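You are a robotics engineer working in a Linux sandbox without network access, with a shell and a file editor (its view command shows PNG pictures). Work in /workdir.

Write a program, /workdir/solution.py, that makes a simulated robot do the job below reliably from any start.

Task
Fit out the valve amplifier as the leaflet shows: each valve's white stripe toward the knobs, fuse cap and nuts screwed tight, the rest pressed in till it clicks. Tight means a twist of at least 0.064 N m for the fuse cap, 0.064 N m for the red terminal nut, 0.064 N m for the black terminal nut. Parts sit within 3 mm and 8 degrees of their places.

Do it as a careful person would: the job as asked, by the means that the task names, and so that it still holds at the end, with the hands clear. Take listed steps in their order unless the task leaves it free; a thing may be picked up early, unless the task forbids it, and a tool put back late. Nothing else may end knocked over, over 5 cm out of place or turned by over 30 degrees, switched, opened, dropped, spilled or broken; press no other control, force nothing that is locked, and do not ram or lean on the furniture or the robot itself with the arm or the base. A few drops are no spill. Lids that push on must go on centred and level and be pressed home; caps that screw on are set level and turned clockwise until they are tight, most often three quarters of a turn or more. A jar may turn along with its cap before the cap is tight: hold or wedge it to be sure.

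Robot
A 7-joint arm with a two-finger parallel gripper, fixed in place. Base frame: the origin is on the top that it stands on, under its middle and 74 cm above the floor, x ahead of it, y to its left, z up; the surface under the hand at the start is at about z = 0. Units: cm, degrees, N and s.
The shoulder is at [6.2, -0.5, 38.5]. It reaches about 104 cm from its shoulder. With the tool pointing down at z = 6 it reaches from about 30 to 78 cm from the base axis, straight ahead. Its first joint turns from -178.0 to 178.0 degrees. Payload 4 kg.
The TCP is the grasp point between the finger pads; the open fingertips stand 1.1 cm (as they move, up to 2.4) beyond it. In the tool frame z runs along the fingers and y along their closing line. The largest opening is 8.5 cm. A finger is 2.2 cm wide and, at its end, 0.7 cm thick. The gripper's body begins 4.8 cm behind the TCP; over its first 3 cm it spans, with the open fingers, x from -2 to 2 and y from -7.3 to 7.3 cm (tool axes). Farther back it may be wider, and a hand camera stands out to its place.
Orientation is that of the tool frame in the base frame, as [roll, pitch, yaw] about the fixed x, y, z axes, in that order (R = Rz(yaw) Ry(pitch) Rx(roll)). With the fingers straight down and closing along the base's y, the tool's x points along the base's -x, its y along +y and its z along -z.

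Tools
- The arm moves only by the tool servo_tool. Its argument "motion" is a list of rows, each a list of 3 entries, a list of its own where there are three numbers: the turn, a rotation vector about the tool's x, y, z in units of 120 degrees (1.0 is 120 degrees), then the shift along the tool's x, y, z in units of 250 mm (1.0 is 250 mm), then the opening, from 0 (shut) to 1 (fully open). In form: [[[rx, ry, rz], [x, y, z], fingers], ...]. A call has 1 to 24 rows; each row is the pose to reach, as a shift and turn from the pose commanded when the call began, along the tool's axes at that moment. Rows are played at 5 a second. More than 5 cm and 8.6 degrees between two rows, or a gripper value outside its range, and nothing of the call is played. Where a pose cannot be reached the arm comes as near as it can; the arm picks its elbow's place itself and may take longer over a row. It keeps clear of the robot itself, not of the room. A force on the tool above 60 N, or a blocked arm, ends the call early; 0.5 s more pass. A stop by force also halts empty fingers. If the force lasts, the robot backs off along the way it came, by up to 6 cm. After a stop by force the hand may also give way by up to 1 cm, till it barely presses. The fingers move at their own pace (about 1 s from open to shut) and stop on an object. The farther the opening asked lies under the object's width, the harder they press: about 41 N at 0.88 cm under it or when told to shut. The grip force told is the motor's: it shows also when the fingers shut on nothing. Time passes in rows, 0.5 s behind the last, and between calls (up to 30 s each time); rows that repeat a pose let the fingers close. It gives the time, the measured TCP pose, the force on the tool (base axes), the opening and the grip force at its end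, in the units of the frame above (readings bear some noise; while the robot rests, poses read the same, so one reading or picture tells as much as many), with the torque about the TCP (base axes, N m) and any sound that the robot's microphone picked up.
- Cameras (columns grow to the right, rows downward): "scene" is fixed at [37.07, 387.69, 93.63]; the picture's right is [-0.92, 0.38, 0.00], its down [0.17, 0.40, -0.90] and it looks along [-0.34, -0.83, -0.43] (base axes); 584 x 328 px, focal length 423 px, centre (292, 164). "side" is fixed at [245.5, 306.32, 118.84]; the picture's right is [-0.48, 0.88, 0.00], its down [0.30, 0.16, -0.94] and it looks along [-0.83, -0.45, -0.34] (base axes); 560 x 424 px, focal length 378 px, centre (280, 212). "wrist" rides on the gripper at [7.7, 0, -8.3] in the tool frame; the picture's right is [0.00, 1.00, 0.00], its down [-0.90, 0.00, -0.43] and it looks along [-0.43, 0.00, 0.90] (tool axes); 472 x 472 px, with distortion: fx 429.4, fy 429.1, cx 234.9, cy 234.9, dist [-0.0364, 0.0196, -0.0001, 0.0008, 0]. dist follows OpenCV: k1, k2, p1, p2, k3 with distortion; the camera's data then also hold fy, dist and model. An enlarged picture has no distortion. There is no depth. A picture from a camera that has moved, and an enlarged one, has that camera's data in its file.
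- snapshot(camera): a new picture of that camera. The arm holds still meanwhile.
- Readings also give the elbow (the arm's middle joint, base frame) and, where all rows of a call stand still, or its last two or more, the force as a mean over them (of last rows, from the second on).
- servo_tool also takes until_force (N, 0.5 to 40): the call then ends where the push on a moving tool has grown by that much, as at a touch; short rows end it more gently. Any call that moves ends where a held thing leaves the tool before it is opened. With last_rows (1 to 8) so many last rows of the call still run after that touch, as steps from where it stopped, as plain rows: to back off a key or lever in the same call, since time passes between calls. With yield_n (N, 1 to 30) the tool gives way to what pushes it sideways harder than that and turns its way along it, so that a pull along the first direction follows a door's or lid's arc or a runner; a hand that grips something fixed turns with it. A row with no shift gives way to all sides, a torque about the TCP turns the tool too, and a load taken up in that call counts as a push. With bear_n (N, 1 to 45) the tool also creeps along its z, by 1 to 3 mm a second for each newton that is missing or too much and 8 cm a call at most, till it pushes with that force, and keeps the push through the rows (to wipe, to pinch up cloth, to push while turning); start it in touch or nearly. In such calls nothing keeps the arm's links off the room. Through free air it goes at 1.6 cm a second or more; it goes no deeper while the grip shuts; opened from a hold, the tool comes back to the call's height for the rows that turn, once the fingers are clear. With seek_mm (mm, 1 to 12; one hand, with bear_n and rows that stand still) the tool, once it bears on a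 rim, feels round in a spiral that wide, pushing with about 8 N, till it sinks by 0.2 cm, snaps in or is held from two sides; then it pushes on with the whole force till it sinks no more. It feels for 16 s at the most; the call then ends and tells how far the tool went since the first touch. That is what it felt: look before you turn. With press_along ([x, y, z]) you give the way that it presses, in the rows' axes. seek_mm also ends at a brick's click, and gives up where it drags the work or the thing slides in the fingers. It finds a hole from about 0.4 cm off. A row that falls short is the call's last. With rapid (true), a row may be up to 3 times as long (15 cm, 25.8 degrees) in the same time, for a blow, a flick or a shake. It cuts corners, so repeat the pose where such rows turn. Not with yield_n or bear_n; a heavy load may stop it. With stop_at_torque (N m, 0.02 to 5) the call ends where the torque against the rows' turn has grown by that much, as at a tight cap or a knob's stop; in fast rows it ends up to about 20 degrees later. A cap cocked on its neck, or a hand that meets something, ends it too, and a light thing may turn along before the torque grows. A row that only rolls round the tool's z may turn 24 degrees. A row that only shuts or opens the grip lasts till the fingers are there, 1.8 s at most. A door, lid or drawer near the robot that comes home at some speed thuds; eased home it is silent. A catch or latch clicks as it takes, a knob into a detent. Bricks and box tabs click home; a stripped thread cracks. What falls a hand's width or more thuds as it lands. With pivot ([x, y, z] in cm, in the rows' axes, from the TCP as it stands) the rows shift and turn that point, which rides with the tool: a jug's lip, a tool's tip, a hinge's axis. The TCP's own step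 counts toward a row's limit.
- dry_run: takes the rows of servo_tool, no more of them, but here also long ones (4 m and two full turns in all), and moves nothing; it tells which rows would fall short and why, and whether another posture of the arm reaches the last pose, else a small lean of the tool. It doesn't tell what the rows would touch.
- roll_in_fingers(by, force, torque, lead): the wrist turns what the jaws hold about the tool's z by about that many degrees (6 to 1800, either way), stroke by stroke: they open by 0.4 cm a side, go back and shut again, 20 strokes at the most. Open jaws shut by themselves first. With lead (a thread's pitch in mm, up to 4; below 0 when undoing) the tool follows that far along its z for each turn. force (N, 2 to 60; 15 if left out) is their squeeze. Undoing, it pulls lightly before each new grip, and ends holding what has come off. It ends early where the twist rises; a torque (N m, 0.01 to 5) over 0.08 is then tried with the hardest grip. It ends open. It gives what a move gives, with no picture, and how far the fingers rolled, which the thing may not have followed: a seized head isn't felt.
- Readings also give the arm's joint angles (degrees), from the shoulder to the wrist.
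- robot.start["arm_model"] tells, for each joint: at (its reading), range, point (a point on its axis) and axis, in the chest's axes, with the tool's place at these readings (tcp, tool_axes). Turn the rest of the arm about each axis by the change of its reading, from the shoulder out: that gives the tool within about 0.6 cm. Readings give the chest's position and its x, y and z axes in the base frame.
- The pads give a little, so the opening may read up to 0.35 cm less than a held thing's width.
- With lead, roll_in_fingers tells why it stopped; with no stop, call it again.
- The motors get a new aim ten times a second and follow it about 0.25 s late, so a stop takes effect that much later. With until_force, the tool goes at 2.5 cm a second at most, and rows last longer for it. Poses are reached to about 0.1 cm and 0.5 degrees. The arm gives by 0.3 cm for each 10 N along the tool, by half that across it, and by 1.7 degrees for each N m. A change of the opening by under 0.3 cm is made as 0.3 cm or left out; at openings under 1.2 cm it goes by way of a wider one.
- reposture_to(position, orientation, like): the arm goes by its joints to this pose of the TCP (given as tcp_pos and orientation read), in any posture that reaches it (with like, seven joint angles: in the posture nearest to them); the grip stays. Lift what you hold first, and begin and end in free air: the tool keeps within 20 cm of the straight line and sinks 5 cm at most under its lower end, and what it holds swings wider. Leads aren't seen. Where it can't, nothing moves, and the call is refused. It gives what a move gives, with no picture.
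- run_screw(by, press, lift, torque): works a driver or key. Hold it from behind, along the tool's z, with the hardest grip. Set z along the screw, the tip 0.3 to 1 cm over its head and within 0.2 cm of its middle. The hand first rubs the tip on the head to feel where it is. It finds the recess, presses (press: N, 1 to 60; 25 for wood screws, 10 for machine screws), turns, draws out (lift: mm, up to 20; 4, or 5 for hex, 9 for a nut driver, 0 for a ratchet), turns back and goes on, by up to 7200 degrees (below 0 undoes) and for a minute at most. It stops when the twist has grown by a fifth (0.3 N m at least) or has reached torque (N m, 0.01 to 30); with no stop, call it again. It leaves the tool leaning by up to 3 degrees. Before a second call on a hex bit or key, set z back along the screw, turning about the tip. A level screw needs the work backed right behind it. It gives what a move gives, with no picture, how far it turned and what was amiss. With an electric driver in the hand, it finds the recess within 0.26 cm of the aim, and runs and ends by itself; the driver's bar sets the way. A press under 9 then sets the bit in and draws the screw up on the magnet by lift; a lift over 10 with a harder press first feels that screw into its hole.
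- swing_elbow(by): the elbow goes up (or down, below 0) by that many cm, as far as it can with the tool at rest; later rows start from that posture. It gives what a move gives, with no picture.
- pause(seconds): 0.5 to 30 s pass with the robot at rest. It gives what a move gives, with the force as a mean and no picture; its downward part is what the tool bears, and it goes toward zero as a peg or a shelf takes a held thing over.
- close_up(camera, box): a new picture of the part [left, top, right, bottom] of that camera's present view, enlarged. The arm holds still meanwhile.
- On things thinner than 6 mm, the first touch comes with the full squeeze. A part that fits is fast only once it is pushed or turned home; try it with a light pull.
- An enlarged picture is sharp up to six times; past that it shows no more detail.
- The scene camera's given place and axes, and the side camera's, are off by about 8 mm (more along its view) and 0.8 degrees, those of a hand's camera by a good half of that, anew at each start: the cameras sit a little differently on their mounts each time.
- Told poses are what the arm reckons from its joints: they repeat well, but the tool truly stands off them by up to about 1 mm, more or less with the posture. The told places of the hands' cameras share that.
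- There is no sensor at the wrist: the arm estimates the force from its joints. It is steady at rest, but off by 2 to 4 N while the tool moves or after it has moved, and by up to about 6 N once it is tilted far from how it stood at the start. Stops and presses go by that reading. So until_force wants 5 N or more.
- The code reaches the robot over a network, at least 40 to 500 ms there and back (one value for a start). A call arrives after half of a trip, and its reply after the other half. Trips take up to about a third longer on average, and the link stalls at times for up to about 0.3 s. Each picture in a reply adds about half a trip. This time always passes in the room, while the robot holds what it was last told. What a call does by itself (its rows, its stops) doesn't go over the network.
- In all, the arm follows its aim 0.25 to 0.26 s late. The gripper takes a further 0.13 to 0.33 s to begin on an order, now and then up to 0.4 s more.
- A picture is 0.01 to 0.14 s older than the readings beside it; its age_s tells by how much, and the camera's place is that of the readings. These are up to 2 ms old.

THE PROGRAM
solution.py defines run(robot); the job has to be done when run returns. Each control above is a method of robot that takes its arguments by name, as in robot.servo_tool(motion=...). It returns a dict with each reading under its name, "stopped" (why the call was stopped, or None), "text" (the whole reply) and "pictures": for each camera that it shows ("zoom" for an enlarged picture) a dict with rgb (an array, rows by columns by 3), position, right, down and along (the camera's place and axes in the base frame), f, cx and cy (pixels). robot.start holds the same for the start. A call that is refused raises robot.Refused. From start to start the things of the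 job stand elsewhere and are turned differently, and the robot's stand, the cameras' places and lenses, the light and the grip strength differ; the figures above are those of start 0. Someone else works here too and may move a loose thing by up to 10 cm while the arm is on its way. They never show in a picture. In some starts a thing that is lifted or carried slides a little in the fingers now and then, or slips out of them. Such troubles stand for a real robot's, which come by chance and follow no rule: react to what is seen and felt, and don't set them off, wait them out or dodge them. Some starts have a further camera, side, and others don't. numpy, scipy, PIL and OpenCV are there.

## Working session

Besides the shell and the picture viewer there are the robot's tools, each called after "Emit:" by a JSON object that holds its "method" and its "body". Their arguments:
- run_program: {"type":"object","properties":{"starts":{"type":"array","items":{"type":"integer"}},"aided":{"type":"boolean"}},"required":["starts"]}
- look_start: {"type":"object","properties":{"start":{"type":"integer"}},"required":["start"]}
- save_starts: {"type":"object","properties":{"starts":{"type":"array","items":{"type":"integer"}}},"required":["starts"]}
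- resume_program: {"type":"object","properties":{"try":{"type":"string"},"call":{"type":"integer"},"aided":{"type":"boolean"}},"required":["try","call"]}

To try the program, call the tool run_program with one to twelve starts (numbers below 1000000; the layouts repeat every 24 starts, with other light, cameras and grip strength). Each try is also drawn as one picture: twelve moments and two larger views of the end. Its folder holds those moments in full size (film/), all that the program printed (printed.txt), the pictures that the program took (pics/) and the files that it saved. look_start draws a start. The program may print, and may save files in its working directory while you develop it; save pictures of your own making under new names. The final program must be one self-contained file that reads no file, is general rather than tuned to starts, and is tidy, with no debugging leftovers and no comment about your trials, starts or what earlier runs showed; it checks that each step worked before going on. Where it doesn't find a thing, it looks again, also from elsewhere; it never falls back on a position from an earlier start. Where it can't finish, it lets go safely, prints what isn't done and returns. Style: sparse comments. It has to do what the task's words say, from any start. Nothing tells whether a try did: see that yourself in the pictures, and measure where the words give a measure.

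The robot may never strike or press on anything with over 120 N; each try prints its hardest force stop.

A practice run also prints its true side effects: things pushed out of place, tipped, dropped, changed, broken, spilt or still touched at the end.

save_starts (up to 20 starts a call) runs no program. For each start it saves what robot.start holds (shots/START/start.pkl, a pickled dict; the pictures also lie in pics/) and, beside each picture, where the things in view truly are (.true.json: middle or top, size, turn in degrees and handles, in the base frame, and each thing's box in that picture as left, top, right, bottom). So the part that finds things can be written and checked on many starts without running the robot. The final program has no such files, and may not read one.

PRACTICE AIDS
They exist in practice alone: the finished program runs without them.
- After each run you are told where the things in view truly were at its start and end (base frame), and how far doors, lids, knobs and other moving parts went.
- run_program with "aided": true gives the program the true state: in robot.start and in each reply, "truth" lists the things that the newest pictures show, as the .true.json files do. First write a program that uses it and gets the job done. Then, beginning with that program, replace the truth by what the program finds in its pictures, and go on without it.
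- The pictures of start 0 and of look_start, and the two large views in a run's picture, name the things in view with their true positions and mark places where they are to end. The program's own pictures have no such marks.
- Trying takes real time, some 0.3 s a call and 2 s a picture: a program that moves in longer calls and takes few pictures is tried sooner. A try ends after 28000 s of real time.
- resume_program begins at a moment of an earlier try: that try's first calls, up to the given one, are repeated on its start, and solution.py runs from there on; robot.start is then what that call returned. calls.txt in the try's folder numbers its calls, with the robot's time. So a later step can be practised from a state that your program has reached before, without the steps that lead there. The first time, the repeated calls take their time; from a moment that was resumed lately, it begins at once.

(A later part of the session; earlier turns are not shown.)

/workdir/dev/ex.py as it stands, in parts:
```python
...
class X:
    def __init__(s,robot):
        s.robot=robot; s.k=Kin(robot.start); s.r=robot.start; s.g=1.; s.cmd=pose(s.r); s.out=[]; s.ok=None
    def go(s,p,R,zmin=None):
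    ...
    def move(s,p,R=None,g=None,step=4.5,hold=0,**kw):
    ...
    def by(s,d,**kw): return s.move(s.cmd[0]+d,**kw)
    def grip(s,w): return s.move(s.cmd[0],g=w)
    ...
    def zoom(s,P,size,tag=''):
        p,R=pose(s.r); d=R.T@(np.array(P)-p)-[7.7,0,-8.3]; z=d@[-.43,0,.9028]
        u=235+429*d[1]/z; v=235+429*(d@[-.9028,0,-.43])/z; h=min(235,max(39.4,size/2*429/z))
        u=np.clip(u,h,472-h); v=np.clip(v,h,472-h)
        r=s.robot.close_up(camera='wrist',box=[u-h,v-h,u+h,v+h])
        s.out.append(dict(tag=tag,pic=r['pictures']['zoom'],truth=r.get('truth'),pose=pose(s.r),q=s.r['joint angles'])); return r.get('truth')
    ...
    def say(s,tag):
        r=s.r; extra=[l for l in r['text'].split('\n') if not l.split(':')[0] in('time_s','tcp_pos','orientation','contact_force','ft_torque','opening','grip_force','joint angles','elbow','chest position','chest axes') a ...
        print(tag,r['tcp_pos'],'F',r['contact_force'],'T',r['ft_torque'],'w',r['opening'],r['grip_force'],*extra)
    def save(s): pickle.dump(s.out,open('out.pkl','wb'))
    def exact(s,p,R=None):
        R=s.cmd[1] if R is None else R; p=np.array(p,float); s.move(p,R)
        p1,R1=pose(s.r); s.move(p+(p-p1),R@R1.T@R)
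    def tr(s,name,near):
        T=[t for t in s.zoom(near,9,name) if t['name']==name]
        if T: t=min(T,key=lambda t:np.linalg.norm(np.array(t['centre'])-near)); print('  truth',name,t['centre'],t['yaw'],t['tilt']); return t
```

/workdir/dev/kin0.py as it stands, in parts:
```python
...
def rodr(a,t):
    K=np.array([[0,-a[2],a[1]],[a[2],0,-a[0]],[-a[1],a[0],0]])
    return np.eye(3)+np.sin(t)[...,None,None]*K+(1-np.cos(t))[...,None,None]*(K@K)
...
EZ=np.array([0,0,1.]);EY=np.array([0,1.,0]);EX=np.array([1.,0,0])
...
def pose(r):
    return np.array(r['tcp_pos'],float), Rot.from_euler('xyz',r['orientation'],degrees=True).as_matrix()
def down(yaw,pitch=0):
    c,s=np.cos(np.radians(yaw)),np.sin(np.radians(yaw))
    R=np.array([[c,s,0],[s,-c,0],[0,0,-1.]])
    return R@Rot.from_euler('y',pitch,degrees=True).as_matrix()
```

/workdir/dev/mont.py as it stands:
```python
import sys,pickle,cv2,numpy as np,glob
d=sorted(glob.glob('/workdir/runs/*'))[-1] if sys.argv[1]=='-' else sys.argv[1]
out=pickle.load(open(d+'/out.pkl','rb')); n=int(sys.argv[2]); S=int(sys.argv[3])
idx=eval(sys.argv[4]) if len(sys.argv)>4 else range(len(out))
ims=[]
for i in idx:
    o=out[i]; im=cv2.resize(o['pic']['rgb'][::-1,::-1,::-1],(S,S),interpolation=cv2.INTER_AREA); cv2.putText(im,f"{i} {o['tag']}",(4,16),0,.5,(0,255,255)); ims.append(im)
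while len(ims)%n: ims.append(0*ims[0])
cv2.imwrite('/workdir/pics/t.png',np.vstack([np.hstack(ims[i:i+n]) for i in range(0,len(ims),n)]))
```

View /workdir/pics/t.png

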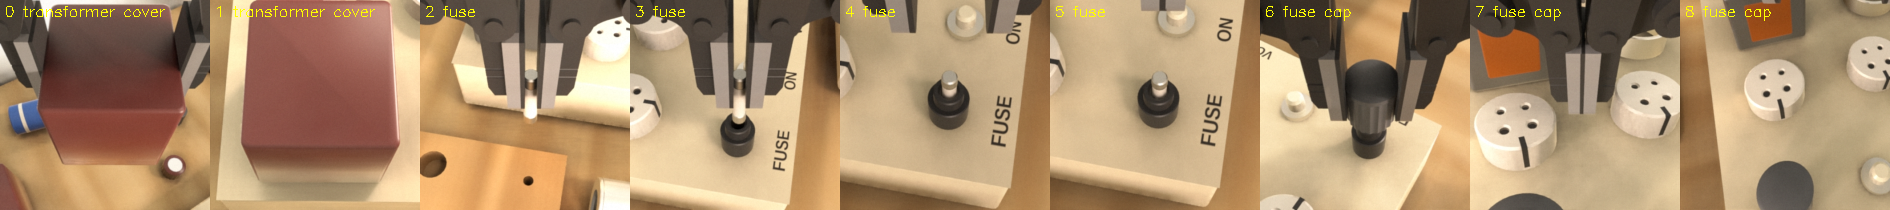

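```bash
cd /workdir
python3 - <<'EOF'
s=open('/workdir/dev/ex.py').read()
s=s.replace("print(tag,r['tcp_pos'],'F',r['contact_force'],'T',r['ft_torque'],'w',r['opening'],r['grip_force'],*extra)","print(tag,r['tcp_pos'],'F',r['contact_force'],'Tz',r['ft_torque'][2],'w',r['opening'],*[e.split(';')[0][:75] for e in extra if not e.startswith('mean')])")
open('/workdir/dev/ex.py','w').write(s)
EOF
cat dev/kin0.py dev/ex.py > solution.py; cat >> solution.py <<'EOF'
def run(robot):
    x=X(robot); x.by([0,0,5])
    ch=lambda u,v,z:np.array([30.95+v,14-u,z])
    rz=lambda a:rodr(EZ,np.radians(np.array(float(a))))
    x.go([34.4,37.2,25],down(100)); x.move([34.4,37.2,8],g=2.5); x.exact([34.4,37.2,4.8]); x.grip(0); x.by([0,0,10])
    x.exact(ch(-14,-6.8,13.1)); x.move(ch(-14,-6.8,9.5),until_force=8,step=.3)
    x.grip(2); x.by([0,0,3]); x.grip(0); x.move(ch(-14,-6.8,9),until_force=10,step=.5); x.move(x.cmd[0],bear_n=45,hold=10); x.say('push45'); x.by([0,0,6]);x.tr('fuse',ch(-14,-6.8,7))
    x.by([0,0,8]); x.go([30,-12.93,25],down(0)); x.move([30,-12.93,7],g=4); x.exact([29.98,-12.93,3.0]); x.grip(0); x.by([0,0,17])
    x.move([33,10,22]); x.move(ch(-14,-6.8,20),down(90)); x.exact(ch(-14,-6.8,11.6)); x.move(ch(-14,-6.8,9),until_force=6,step=.3); x.say('touch')
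    x.move(x.cmd[0],bear_n=6,hold=4); x.say('bear')
    for i in range(14):
        R=x.cmd[1]
        x.move(x.cmd[0],R@rz(90),stop_at_torque=.1,bear_n=5); x.say('turn'); a=Rot.from_matrix(R.T@x.cmd[1]).as_rotvec(degrees=True)[2]
        if x.r['stopped']: print('  after',a); break
        x.grip(3.2); x.move(x.cmd[0],R); x.grip(0)
    x.tr('fuse cap',x.cmd[0]-[0,0,2])
    for i in range(7):
        x.move(x.cmd[0],x.cmd[1]@rz(1.5*2**(i//2)),hold=2); print(x.r['ft_torque'][2],x.r['orientation'][2],x.r.get('heard'),end=' | ')
    x.tr('fuse cap',x.cmd[0]-[0,0,2])
    x.grip(3.5); x.say('open'); x.by([0,0,15])
    # lens
    x.go([48.9,51.55,25],down(45)); x.move([48.9,51.55,7],g=3.5); x.exact([48.91,51.54,2.75]); x.grip(0); x.say('lens'); x.by([0,0,20])
    x.move(ch(-9.2,-6.8,20),down(90)); x.exact(ch(-9.2,-6.8,10.2)); x.move(ch(-9.2,-6.8,7),until_force=6,step=.3); x.say('touch')
    for f in(12,25,40): x.move(x.cmd[0],bear_n=f,hold=6); x.say('bear')
    x.grip(3); x.by([0,0,5]); x.tr('lamp lens',ch(-9.2,-6.8,7)); x.by([0,0,12])
    # medium valve: axis heading -88, top toward -y
    a=np.array([np.cos(np.radians(-88)),np.sin(np.radians(-88)),np.sin(np.radians(2))]); P=np.array([8.6,38.4,1.8])+a*1.45
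    R=down(92,25); p=P-R[:,2]*1.0
    print(x.go(p+[0,0,20],R)); x.move(p+[0,0,5],g=6); x.exact(p); x.grip(0); x.say('mv'); x.by([0,0,15]); x.tr('medium valve',x.cmd[0])
    R2=down(-20,25+88-180+0) if 0 else down(60,25-88); Q=np.array([15,52,6.45]); print(x.go(Q-R2[:,2]+[0,0,14],R2),x.r['joint angles']); x.tr('medium valve',x.cmd[0])
    x.exact(Q-R2[:,2]+[0,0,1]); x.by([0,0,-2],until_force=6,step=.3); x.say('set'); x.tr('medium valve',x.cmd[0]); x.grip(6); x.by(-R2[:,2]*6); x.tr('medium valve',Q)
    x.save()
EOF
```

```text
(no output)
```

Emit:
{"method": "run_program", "body": {"starts": [4], "aided": true}}

```text
start 4: the program ran to its end; ended at 142 s after 82 calls; force stops 0; side effects: none; picture: runs/013_start4/film.png
truly, at the start (base frame, cm): fuse middle [34.4, 37.2, 1.6], turned -90.0 degrees; transformer cover middle [52.7, -12.8, 2.9], turned -3.0 degrees; transformer cover middle [41.5, -10.2, 2.9], turned -31.0 degrees; black terminal nut middle [44.4, 0.6, 0.9], turned -60.0 degrees; small valve middle [53.0, 40.4, 1.4], turned 28.0 degrees; valve shield middle [24.8, 38.4, 2.1], turned -180.0 degrees; valve shield middle [16.2, 14.5, 2.1], turned -86.0 degrees; medium valve middle [8.6, 38.4, 1.8], turned 2.0 degrees; large valve middle [29.3, 50.0, 2.0], turned -177.0 degrees; large valve middle [52.3, 59.2, 2.0], turned -119.0 degrees; leaflet middle [58.4, 14.0, 13.3], turned -90.0 degrees; amplifier chassis middle [31.0, 14.0, 5.3], turned -90.0 degrees
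truly, at the end (base frame, cm): transformer cover middle [52.7, -12.8, 2.9], turned -3.0 degrees; valve shield middle [24.8, 38.4, 2.1], turned -180.0 degrees; valve shield middle [16.2, 14.5, 2.1], turned -86.0 degrees; medium valve middle [16.4, 54.4, 1.8], turned 2.0 degrees; large valve middle [29.3, 50.0, 2.0], turned -177.0 degrees; large valve middle [52.3, 59.2, 2.0], turned -119.0 degrees; orange knob middle [25.0, 58.4, 0.8], turned -90.0 degrees; black knob middle [25.0, 64.2, 0.8], turned -90.0 degrees; black knob middle [19.5, 67.0, 0.8], turned -90.0 degrees; orange knob middle [25.0, 70.0, 0.8], turned -90.0 degrees; valve holder middle [38.0, 44.0, 0.8], turned -90.0 degrees; tailpiece middle [49.7, 64.9, 0.6], turned -72.0 degrees; guitar body middle [32.0, 95.9, 3.4], turned -90.0 degrees
push45 [24.28, 28.23, 11.33] F [-3.6, -3.3, 44.7] Tz -0.01 w 0.0
  truth fuse [24.2, 27.9, 7.4] -91.0 0
touch [24.13, 28.04, 10.76] F [-0.9, 0.1, 2.5] Tz -0.02 w 2.2 stopped in row 5: the force on the tool changed by as much as was asked
bear [24.14, 28.03, 10.75] F [-0.9, -0.6, 5.1] Tz -0.03 w 2.2
turn [24.17, 27.99, 10.52] F [-0.2, -1.9, 3.4] Tz 0.02 w 2.2
turn [24.23, 27.98, 10.38] F [-1.5, -1.4, 6.0] Tz -0.11 w 2.2
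turn [24.24, 27.97, 10.23] F [-0.9, -0.8, 0.2] Tz -0.05 w 2.2 stopped in row 8: the torque grew by the amount asked
  after 42.59936356268611
  truth fuse cap [24.2, 28.0, 8.6] 22.0 0
-0.04 45.8 None | -0.08 44.3 None | 0.0 41.2 None | -0.1 38.5 None | -0.23 32.3 None | -0.19 26.6 None | -0.17 14.6 None |   truth fuse cap [24.2, 28.0, 8.6] -10.0 0
open [24.24, 27.98, 10.21] F [0.4, -0.5, 1.6] Tz -0.16 w 3.48
lens [48.83, 51.37, 2.49] F [-0.7, 1.1, -1.0] Tz -0.17 w 1.8
touch [24.18, 23.2, 9.05] F [-0.5, -1.0, 0.1] Tz 0.02 w 1.8 stopped in row 6: the force on the tool changed by as much as was asked
bear [24.2, 23.04, 8.43] F [0.2, -3.9, 12.6] Tz -0.02 w 1.8
bear [24.19, 23.04, 8.28] F [1.2, -6.5, 24.6] Tz -0.05 w 1.8 heard: snap
bear [24.18, 23.04, 8.22] F [0.4, -6.1, 38.4] Tz -0.05 w 1.8
  truth lamp lens [24.2, 23.2, 6.8] 157.0 0
True
mv [8.63, 36.52, 2.8] F [1.3, -0.8, 1.9] Tz -0.04 w 3.69
  truth medium valve [8.6, 38.5, 16.8] 1.0 87
False [42.8, 38.1, -55.4, 142.8, 116.8, 31.0, -106.5]
  truth medium valve [8.6, 38.5, 16.8] 1.0 87
set [15.42, 52.71, 5.96] F [1.6, -1.9, 1.8] Tz 0.02 w 3.69
  truth medium valve [15.4, 54.6, 4.9] 2.0 87
  truth medium valve [16.4, 54.4, 1.8] 2.0 87
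```

```bash
cd /workdir; python3 dev/mont.py - 8 236; d=$(ls -d runs/* | tail -1); head -c 700 $d/printed.txt
```

```text
push45 [24.28, 28.23, 11.33] F [-3.6, -3.3, 44.7] Tz -0.01 w 0.0
  truth fuse [24.2, 27.9, 7.4] -91.0 0
touch [24.13, 28.04, 10.76] F [-0.9, 0.1, 2.5] Tz -0.02 w 2.2 stopped in row 5: the force on the tool changed by as much as was asked
bear [24.14, 28.03, 10.75] F [-0.9, -0.6, 5.1] Tz -0.03 w 2.2
turn [24.17, 27.99, 10.52] F [-0.2, -1.9, 3.4] Tz 0.02 w 2.2
turn [24.23, 27.98, 10.38] F [-1.5, -1.4, 6.0] Tz -0.11 w 2.2
turn [24.24, 27.97, 10.23] F [-0.9, -0.8, 0.2] Tz -0.05 w 2.2 stopped in row 8: the torque grew by the amount asked
  after 42.59936356268611
  truth fuse cap [24.2, 28.0, 8.6] 22.0 0
-0.04 45.8 None | -0.08 44.3 None | 0.0 41.2 None | -0.1 38.5 None | -0.23 32.3 None | -0.19 
```

View /workdir/pics/t.png

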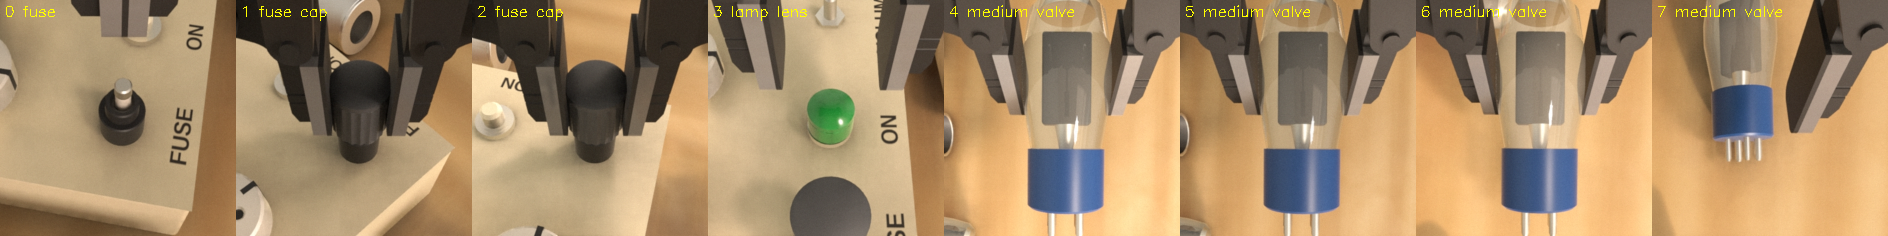

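```bash
cd /workdir; sed -n 24,36p runs/013_start4/calls.txt | tr '\n' ';'; cat dev/kin0.py dev/ex.py > solution.py; cat >> solution.py <<'EOF'
def run(robot):
    x=X(robot) if 'arm_model' in robot.start else None
    x.g=0; x.say('start')
    rz=lambda a:rodr(EZ,np.radians(np.array(float(a))))
    def tr():
        t=[t for t in x.zoom(x.cmd[0]-[0,0,2],5) if t['name']=='fuse cap'][0]; return t['centre'][2],t['yaw']
    print(tr())
    for i in range(14):
        R=x.cmd[1]; T0=x.r['ft_torque'][2]
        x.move(x.cmd[0],R@rz(80),bear_n=4); print(i,x.r['tcp_pos'][2],T0,x.r['ft_torque'][2],x.r['contact_force'][2],x.r.get('heard'),x.r['stopped'],tr())
        x.grip(3.2); x.move([*x.cmd[0][:2],10.6],R); x.grip(0)
    x.save()
EOF
```

```text
24 43.9 s servo_tool;25 45.8 s servo_tool;26 49.0 s servo_tool;27 50.3 s servo_tool;28 51.2 s servo_tool;29 52.8 s servo_tool;30 54.5 s servo_tool;31 58.5 s servo_tool;32 59.8 s servo_tool;33 63.0 s servo_tool;34 64.3 s servo_tool;35 68.2 s servo_tool;36 69.9 s servo_tool;
```

```bash
cd /workdir; sed -i "s/s.k=Kin(robot.start);/s.k=Kin(robot.start if 'arm_model' in robot.start else pickle.load(open('\/workdir\/shots\/0\/start.pkl','rb')));/" dev/ex.py solution.py; sed -i "s/x=X(robot) if 'arm_model' in robot.start else None/x=X(robot); print('arm_model' in robot.start)/" solution.py
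```

```text
(no output)
```

Emit:
{"method": "resume_program", "body": {"try": "runs/013_start4", "call": 30, "aided": true}}

```text
start 4: the program ran to its end; ended at 183 s after 71 calls; force stops 0; side effects: va fuse cap is still touched; picture: runs/014_start4/film.png
truly, at the start (base frame, cm): fuse middle [34.4, 37.2, 1.6], turned -90.0 degrees; transformer cover middle [52.7, -12.8, 2.9], turned -3.0 degrees; transformer cover middle [41.5, -10.2, 2.9], turned -31.0 degrees; black terminal nut middle [44.4, 0.6, 0.9], turned -60.0 degrees; small valve middle [53.0, 40.4, 1.4], turned 28.0 degrees; valve shield middle [24.8, 38.4, 2.1], turned -180.0 degrees; valve shield middle [16.2, 14.5, 2.1], turned -86.0 degrees; medium valve middle [8.6, 38.4, 1.8], turned 2.0 degrees; large valve middle [29.3, 50.0, 2.0], turned -177.0 degrees; large valve middle [52.3, 59.2, 2.0], turned -119.0 degrees; leaflet middle [58.4, 14.0, 13.3], turned -90.0 degrees; amplifier chassis middle [31.0, 14.0, 5.3], turned -90.0 degrees
truly, at the end (base frame, cm): fuse cap middle [24.2, 28.0, 8.3], turned -133.0 degrees; valve shield middle [24.8, 38.4, 2.1], turned -180.0 degrees; valve shield middle [16.2, 14.5, 2.1], turned -86.0 degrees; medium valve middle [8.6, 38.4, 1.8], turned 2.0 degrees; large valve middle [29.3, 50.0, 2.0], turned -177.0 degrees; large valve middle [52.3, 59.2, 2.0], turned -119.0 degrees; amplifier chassis middle [31.0, 14.0, 5.3], turned -90.0 degrees; valve holder middle [38.0, 44.0, 0.8], turned -90.0 degrees; leaflet middle [58.4, 14.0, 13.3], turned -90.0 degrees
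True
start [24.16, 28.04, 10.78] F [-0.9, -0.6, 5.1] Tz -0.03 w 2.2
(9.0, -117.0)
0 10.53 -0.03 -0.14 3.1 None None (8.7, 165.0)
1 10.5 -0.12 0.0 2.7 None None (8.7, 85.0)
2 10.44 0.13 -0.12 4.9 None None (8.6, 5.0)
3 10.44 -0.13 -0.02 4.4 None None (8.6, -75.0)
4 10.46 0.02 -0.09 5.6 None None (8.6, -155.0)
5 10.44 0.06 0.07 3.5 None None (8.5, 124.0)
6 10.42 -0.16 0.01 3.5 None None (8.5, 44.0)
7 10.47 -0.19 0.05 2.5 None None (8.5, -36.0)
8 10.41 -0.11 -0.15 4.7 None None (8.4, -117.0)
9 10.43 -0.08 -0.03 5.3 None None (8.4, 163.0)
10 10.43 -0.06 -0.02 3.3 None None (8.4, 83.0)
11 10.46 -0.07 -0.13 3.1 None None (8.3, 3.0)
12 10.5 -0.11 0.1 3.7 None None (8.3, -77.0)
13 10.37 0.01 0.12 3.8 None None (8.3, -133.0)
```

```bash
cd /workdir; tail -2 runs/014_start4/calls.txt; cat dev/kin0.py dev/ex.py > solution.py; cat >> solution.py <<'EOF'
def run(robot):
    x=X(robot); x.g=0; x.say('start')
    rz=lambda a:rodr(EZ,np.radians(np.array(float(a))))
    def tr():
        t=[t for t in x.zoom(x.cmd[0]-[0,0,2],5) if t['name']=='fuse cap'][0]; return t['centre'][2],t['yaw']
    P,R=x.cmd
    for w in (0,3.2,2.05,0,3.2):
        x.grip(w); L=[]
        for k in range(1,9):
            x.move(P,R@rz(8*k)); L.append(x.r['ft_torque'][2])
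            if x.r.get('heard'): print(x.r['heard'])
        print(w,x.r['grip_force'],L,np.mean(L).round(3),tr()); x.grip(3.2); x.move(P,R)
    x.grip(0); x.move(P,R@rz(60),stop_at_torque=.1); x.say('stop'); print(x.r['orientation'])
    x.r=robot.roll_in_fingers(by=200,force=30,torque=.15,lead=1.5); x.say('roll'); x.cmd=pose(x.r); print(tr())
    x.r=robot.roll_in_fingers(by=200,force=60,torque=1,lead=1.5); x.say('roll'); x.cmd=pose(x.r); print(tr())
    x.save()
EOF
```

```text
100 180.9 s servo_tool
101 182.4 s servo_tool
```

Emit:
{"method": "resume_program", "body": {"try": "runs/014_start4", "call": 101, "aided": true}}

```text
start 4: the program ran to its end; ended at 275 s after 66 calls; force stops 0; side effects: none; picture: runs/015_start4/film.png
truly, at the start (base frame, cm): fuse middle [34.4, 37.2, 1.6], turned -90.0 degrees; transformer cover middle [52.7, -12.8, 2.9], turned -3.0 degrees; transformer cover middle [41.5, -10.2, 2.9], turned -31.0 degrees; black terminal nut middle [44.4, 0.6, 0.9], turned -60.0 degrees; small valve middle [53.0, 40.4, 1.4], turned 28.0 degrees; valve shield middle [24.8, 38.4, 2.1], turned -180.0 degrees; valve shield middle [16.2, 14.5, 2.1], turned -86.0 degrees; medium valve middle [8.6, 38.4, 1.8], turned 2.0 degrees; large valve middle [29.3, 50.0, 2.0], turned -177.0 degrees; large valve middle [52.3, 59.2, 2.0], turned -119.0 degrees; leaflet middle [58.4, 14.0, 13.3], turned -90.0 degrees; amplifier chassis middle [31.0, 14.0, 5.3], turned -90.0 degrees
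truly, at the end (base frame, cm): fuse cap middle [24.2, 28.0, 8.3], turned -133.0 degrees; valve shield middle [24.8, 38.4, 2.1], turned -180.0 degrees; valve shield middle [16.2, 14.5, 2.1], turned -86.0 degrees; medium valve middle [8.6, 38.4, 1.8], turned 2.0 degrees; large valve middle [29.3, 50.0, 2.0], turned -177.0 degrees; large valve middle [52.3, 59.2, 2.0], turned -119.0 degrees; amplifier chassis middle [31.0, 14.0, 5.3], turned -90.0 degrees; valve holder middle [38.0, 44.0, 0.8], turned -90.0 degrees; leaflet middle [58.4, 14.0, 13.3], turned -90.0 degrees
start [24.22, 28.09, 10.48] F [-2.8, 1.3, 0.9] Tz 0.0 w 2.12
0 36.5 [0.4, 0.21, 0.07, 0.32, 0.19, 0.15, 0.17, 0.52] 0.254 (8.3, -133.0)
3.2 0.1 [-0.1, -0.19, -0.04, 0.09, 0.04, 0.06, -0.17, -0.07] -0.048 (8.3, -133.0)
2.05 35.9 [-0.05, 0.0, -0.1, 0.38, 0.14, 0.14, 0.04, 0.35] 0.112 (8.3, -133.0)
0 37.1 [0.32, 0.19, 0.04, 0.27, 0.26, 0.25, -0.03, 0.34] 0.205 (8.3, -133.0)
3.2 0.0 [-0.13, -0.06, -0.21, -0.2, 0.04, -0.12, -0.06, -0.03] -0.096 (8.3, -133.0)
stop [24.2, 28.07, 10.5] F [-2.2, -1.3, -0.5] Tz -0.12 w 2.16 stopped in row 2: the torque grew by the amount asked
[-179.8, 0.0, 89.1]
roll [24.21, 28.09, 10.47] F [1.0, -1.5, 1.8] Tz -0.1 w 3.28 fingers rolled: 2.0 strokes: 2 stopped: the twist at the wrist rose to the torque asked for
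(8.3, -131.0)
roll [24.25, 28.24, 10.48] F [-0.4, -1.2, 0.6] Tz 0.02 w 3.35 fingers rolled: 200.0 strokes: 2
(8.3, -133.0)
```

```bash
cd /workdir && ls -la . dev src runs | head -120
```

```text
.:
total 44
drwxr-xr-x  8 agent agent 4096 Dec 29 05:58 .
drwxr-xr-x 22 root  root  4096 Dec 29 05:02 ..
drwxr-xr-x  2 agent agent 4096 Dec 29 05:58 dev
drwxr-xr-x  2 agent agent 4096 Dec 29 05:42 pics
drwxr-xr-x 25 agent agent 4096 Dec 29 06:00 runs
drwxr-xr-x 22 agent agent 4096 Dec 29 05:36 shots
-rw-r--r--  1 agent agent 7472 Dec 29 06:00 solution.py
drwxr-xr-x  2 agent agent 4096 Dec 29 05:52 src
drwxr-xr-x  3 agent agent 4096 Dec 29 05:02 start0

dev:
total 44
drwxr-xr-x 2 agent agent 4096 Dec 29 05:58 .
drwxr-xr-x 8 agent agent 4096 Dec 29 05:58 ..
-rw-r--r-- 1 agent agent 1108 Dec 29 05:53 ba.pkl
-rw-r--r-- 1 agent agent 1032 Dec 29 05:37 base0.py
-rw-r--r-- 1 agent agent 3531 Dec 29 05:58 ex.py
-rw-r--r-- 1 agent agent 3074 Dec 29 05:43 kin0.py
-rw-r--r-- 1 agent agent 3715 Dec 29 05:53 meas.py
-rw-r--r-- 1 agent agent  592 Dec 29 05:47 mont.py
-rw-r--r-- 1 agent agent 1615 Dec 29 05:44 ortho.py
-rw-r--r-- 1 agent agent 5178 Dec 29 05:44 survey0.py

runs:
total 100
drwxr-xr-x 25 agent agent 4096 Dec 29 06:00 .
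drwxr-xr-x  8 agent agent 4096 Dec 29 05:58 ..
drwxr-xr-x  3 agent agent 4096 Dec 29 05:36 002_start1
drwxr-xr-x  4 agent agent 4096 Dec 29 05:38 003_start1
drwxr-xr-x  4 agent agent 4096 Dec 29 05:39 004_start0
drwxr-xr-x  4 agent agent 4096 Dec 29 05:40 005_start0
drwxr-xr-x  4 agent agent 4096 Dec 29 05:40 006_start1
drwxr-xr-x  4 agent agent 4096 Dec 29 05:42 007_start1
drwxr-xr-x  4 agent agent 4096 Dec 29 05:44 008_start0
drwxr-xr-x  4 agent agent 4096 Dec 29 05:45 009_start1
drwxr-xr-x  4 agent agent 4096 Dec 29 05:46 009_start10
drwxr-xr-x  4 agent agent 4096 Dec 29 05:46 009_start2
drwxr-xr-x  4 agent agent 4096 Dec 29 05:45 009_start3
drwxr-xr-x  4 agent agent 4096 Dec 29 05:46 009_start4
drwxr-xr-x  4 agent agent 4096 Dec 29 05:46 009_start5
drwxr-xr-x  4 agent agent 4096 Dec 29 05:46 009_start6
drwxr-xr-x  4 agent agent 4096 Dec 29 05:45 009_start7
drwxr-xr-x  4 agent agent 4096 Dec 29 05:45 009_start8
drwxr-xr-x  4 agent agent 4096 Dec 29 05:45 009_start9
drwxr-xr-x  4 agent agent 4096 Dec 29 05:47 010_start4
drwxr-xr-x  4 agent agent 4096 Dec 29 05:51 011_start4
drwxr-xr-x  4 agent agent 4096 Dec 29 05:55 012_start4
drwxr-xr-x  4 agent agent 4096 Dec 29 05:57 013_start4
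drwxr-xr-x  4 agent agent 4096 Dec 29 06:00 014_start4
drwxr-xr-x  4 agent agent 4096 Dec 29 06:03 015_start4

src:
total 28
drwxr-xr-x 2 agent agent 4096 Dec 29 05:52 .
drwxr-xr-x 8 agent agent 4096 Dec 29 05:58 ..
-rw-r--r-- 1 agent agent  333 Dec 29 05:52 00_head.py
-rw-r--r-- 1 agent agent 7831 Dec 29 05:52 10_geom.py
-rw-r--r-- 1 agent agent 5211 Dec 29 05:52 30_view.py
```

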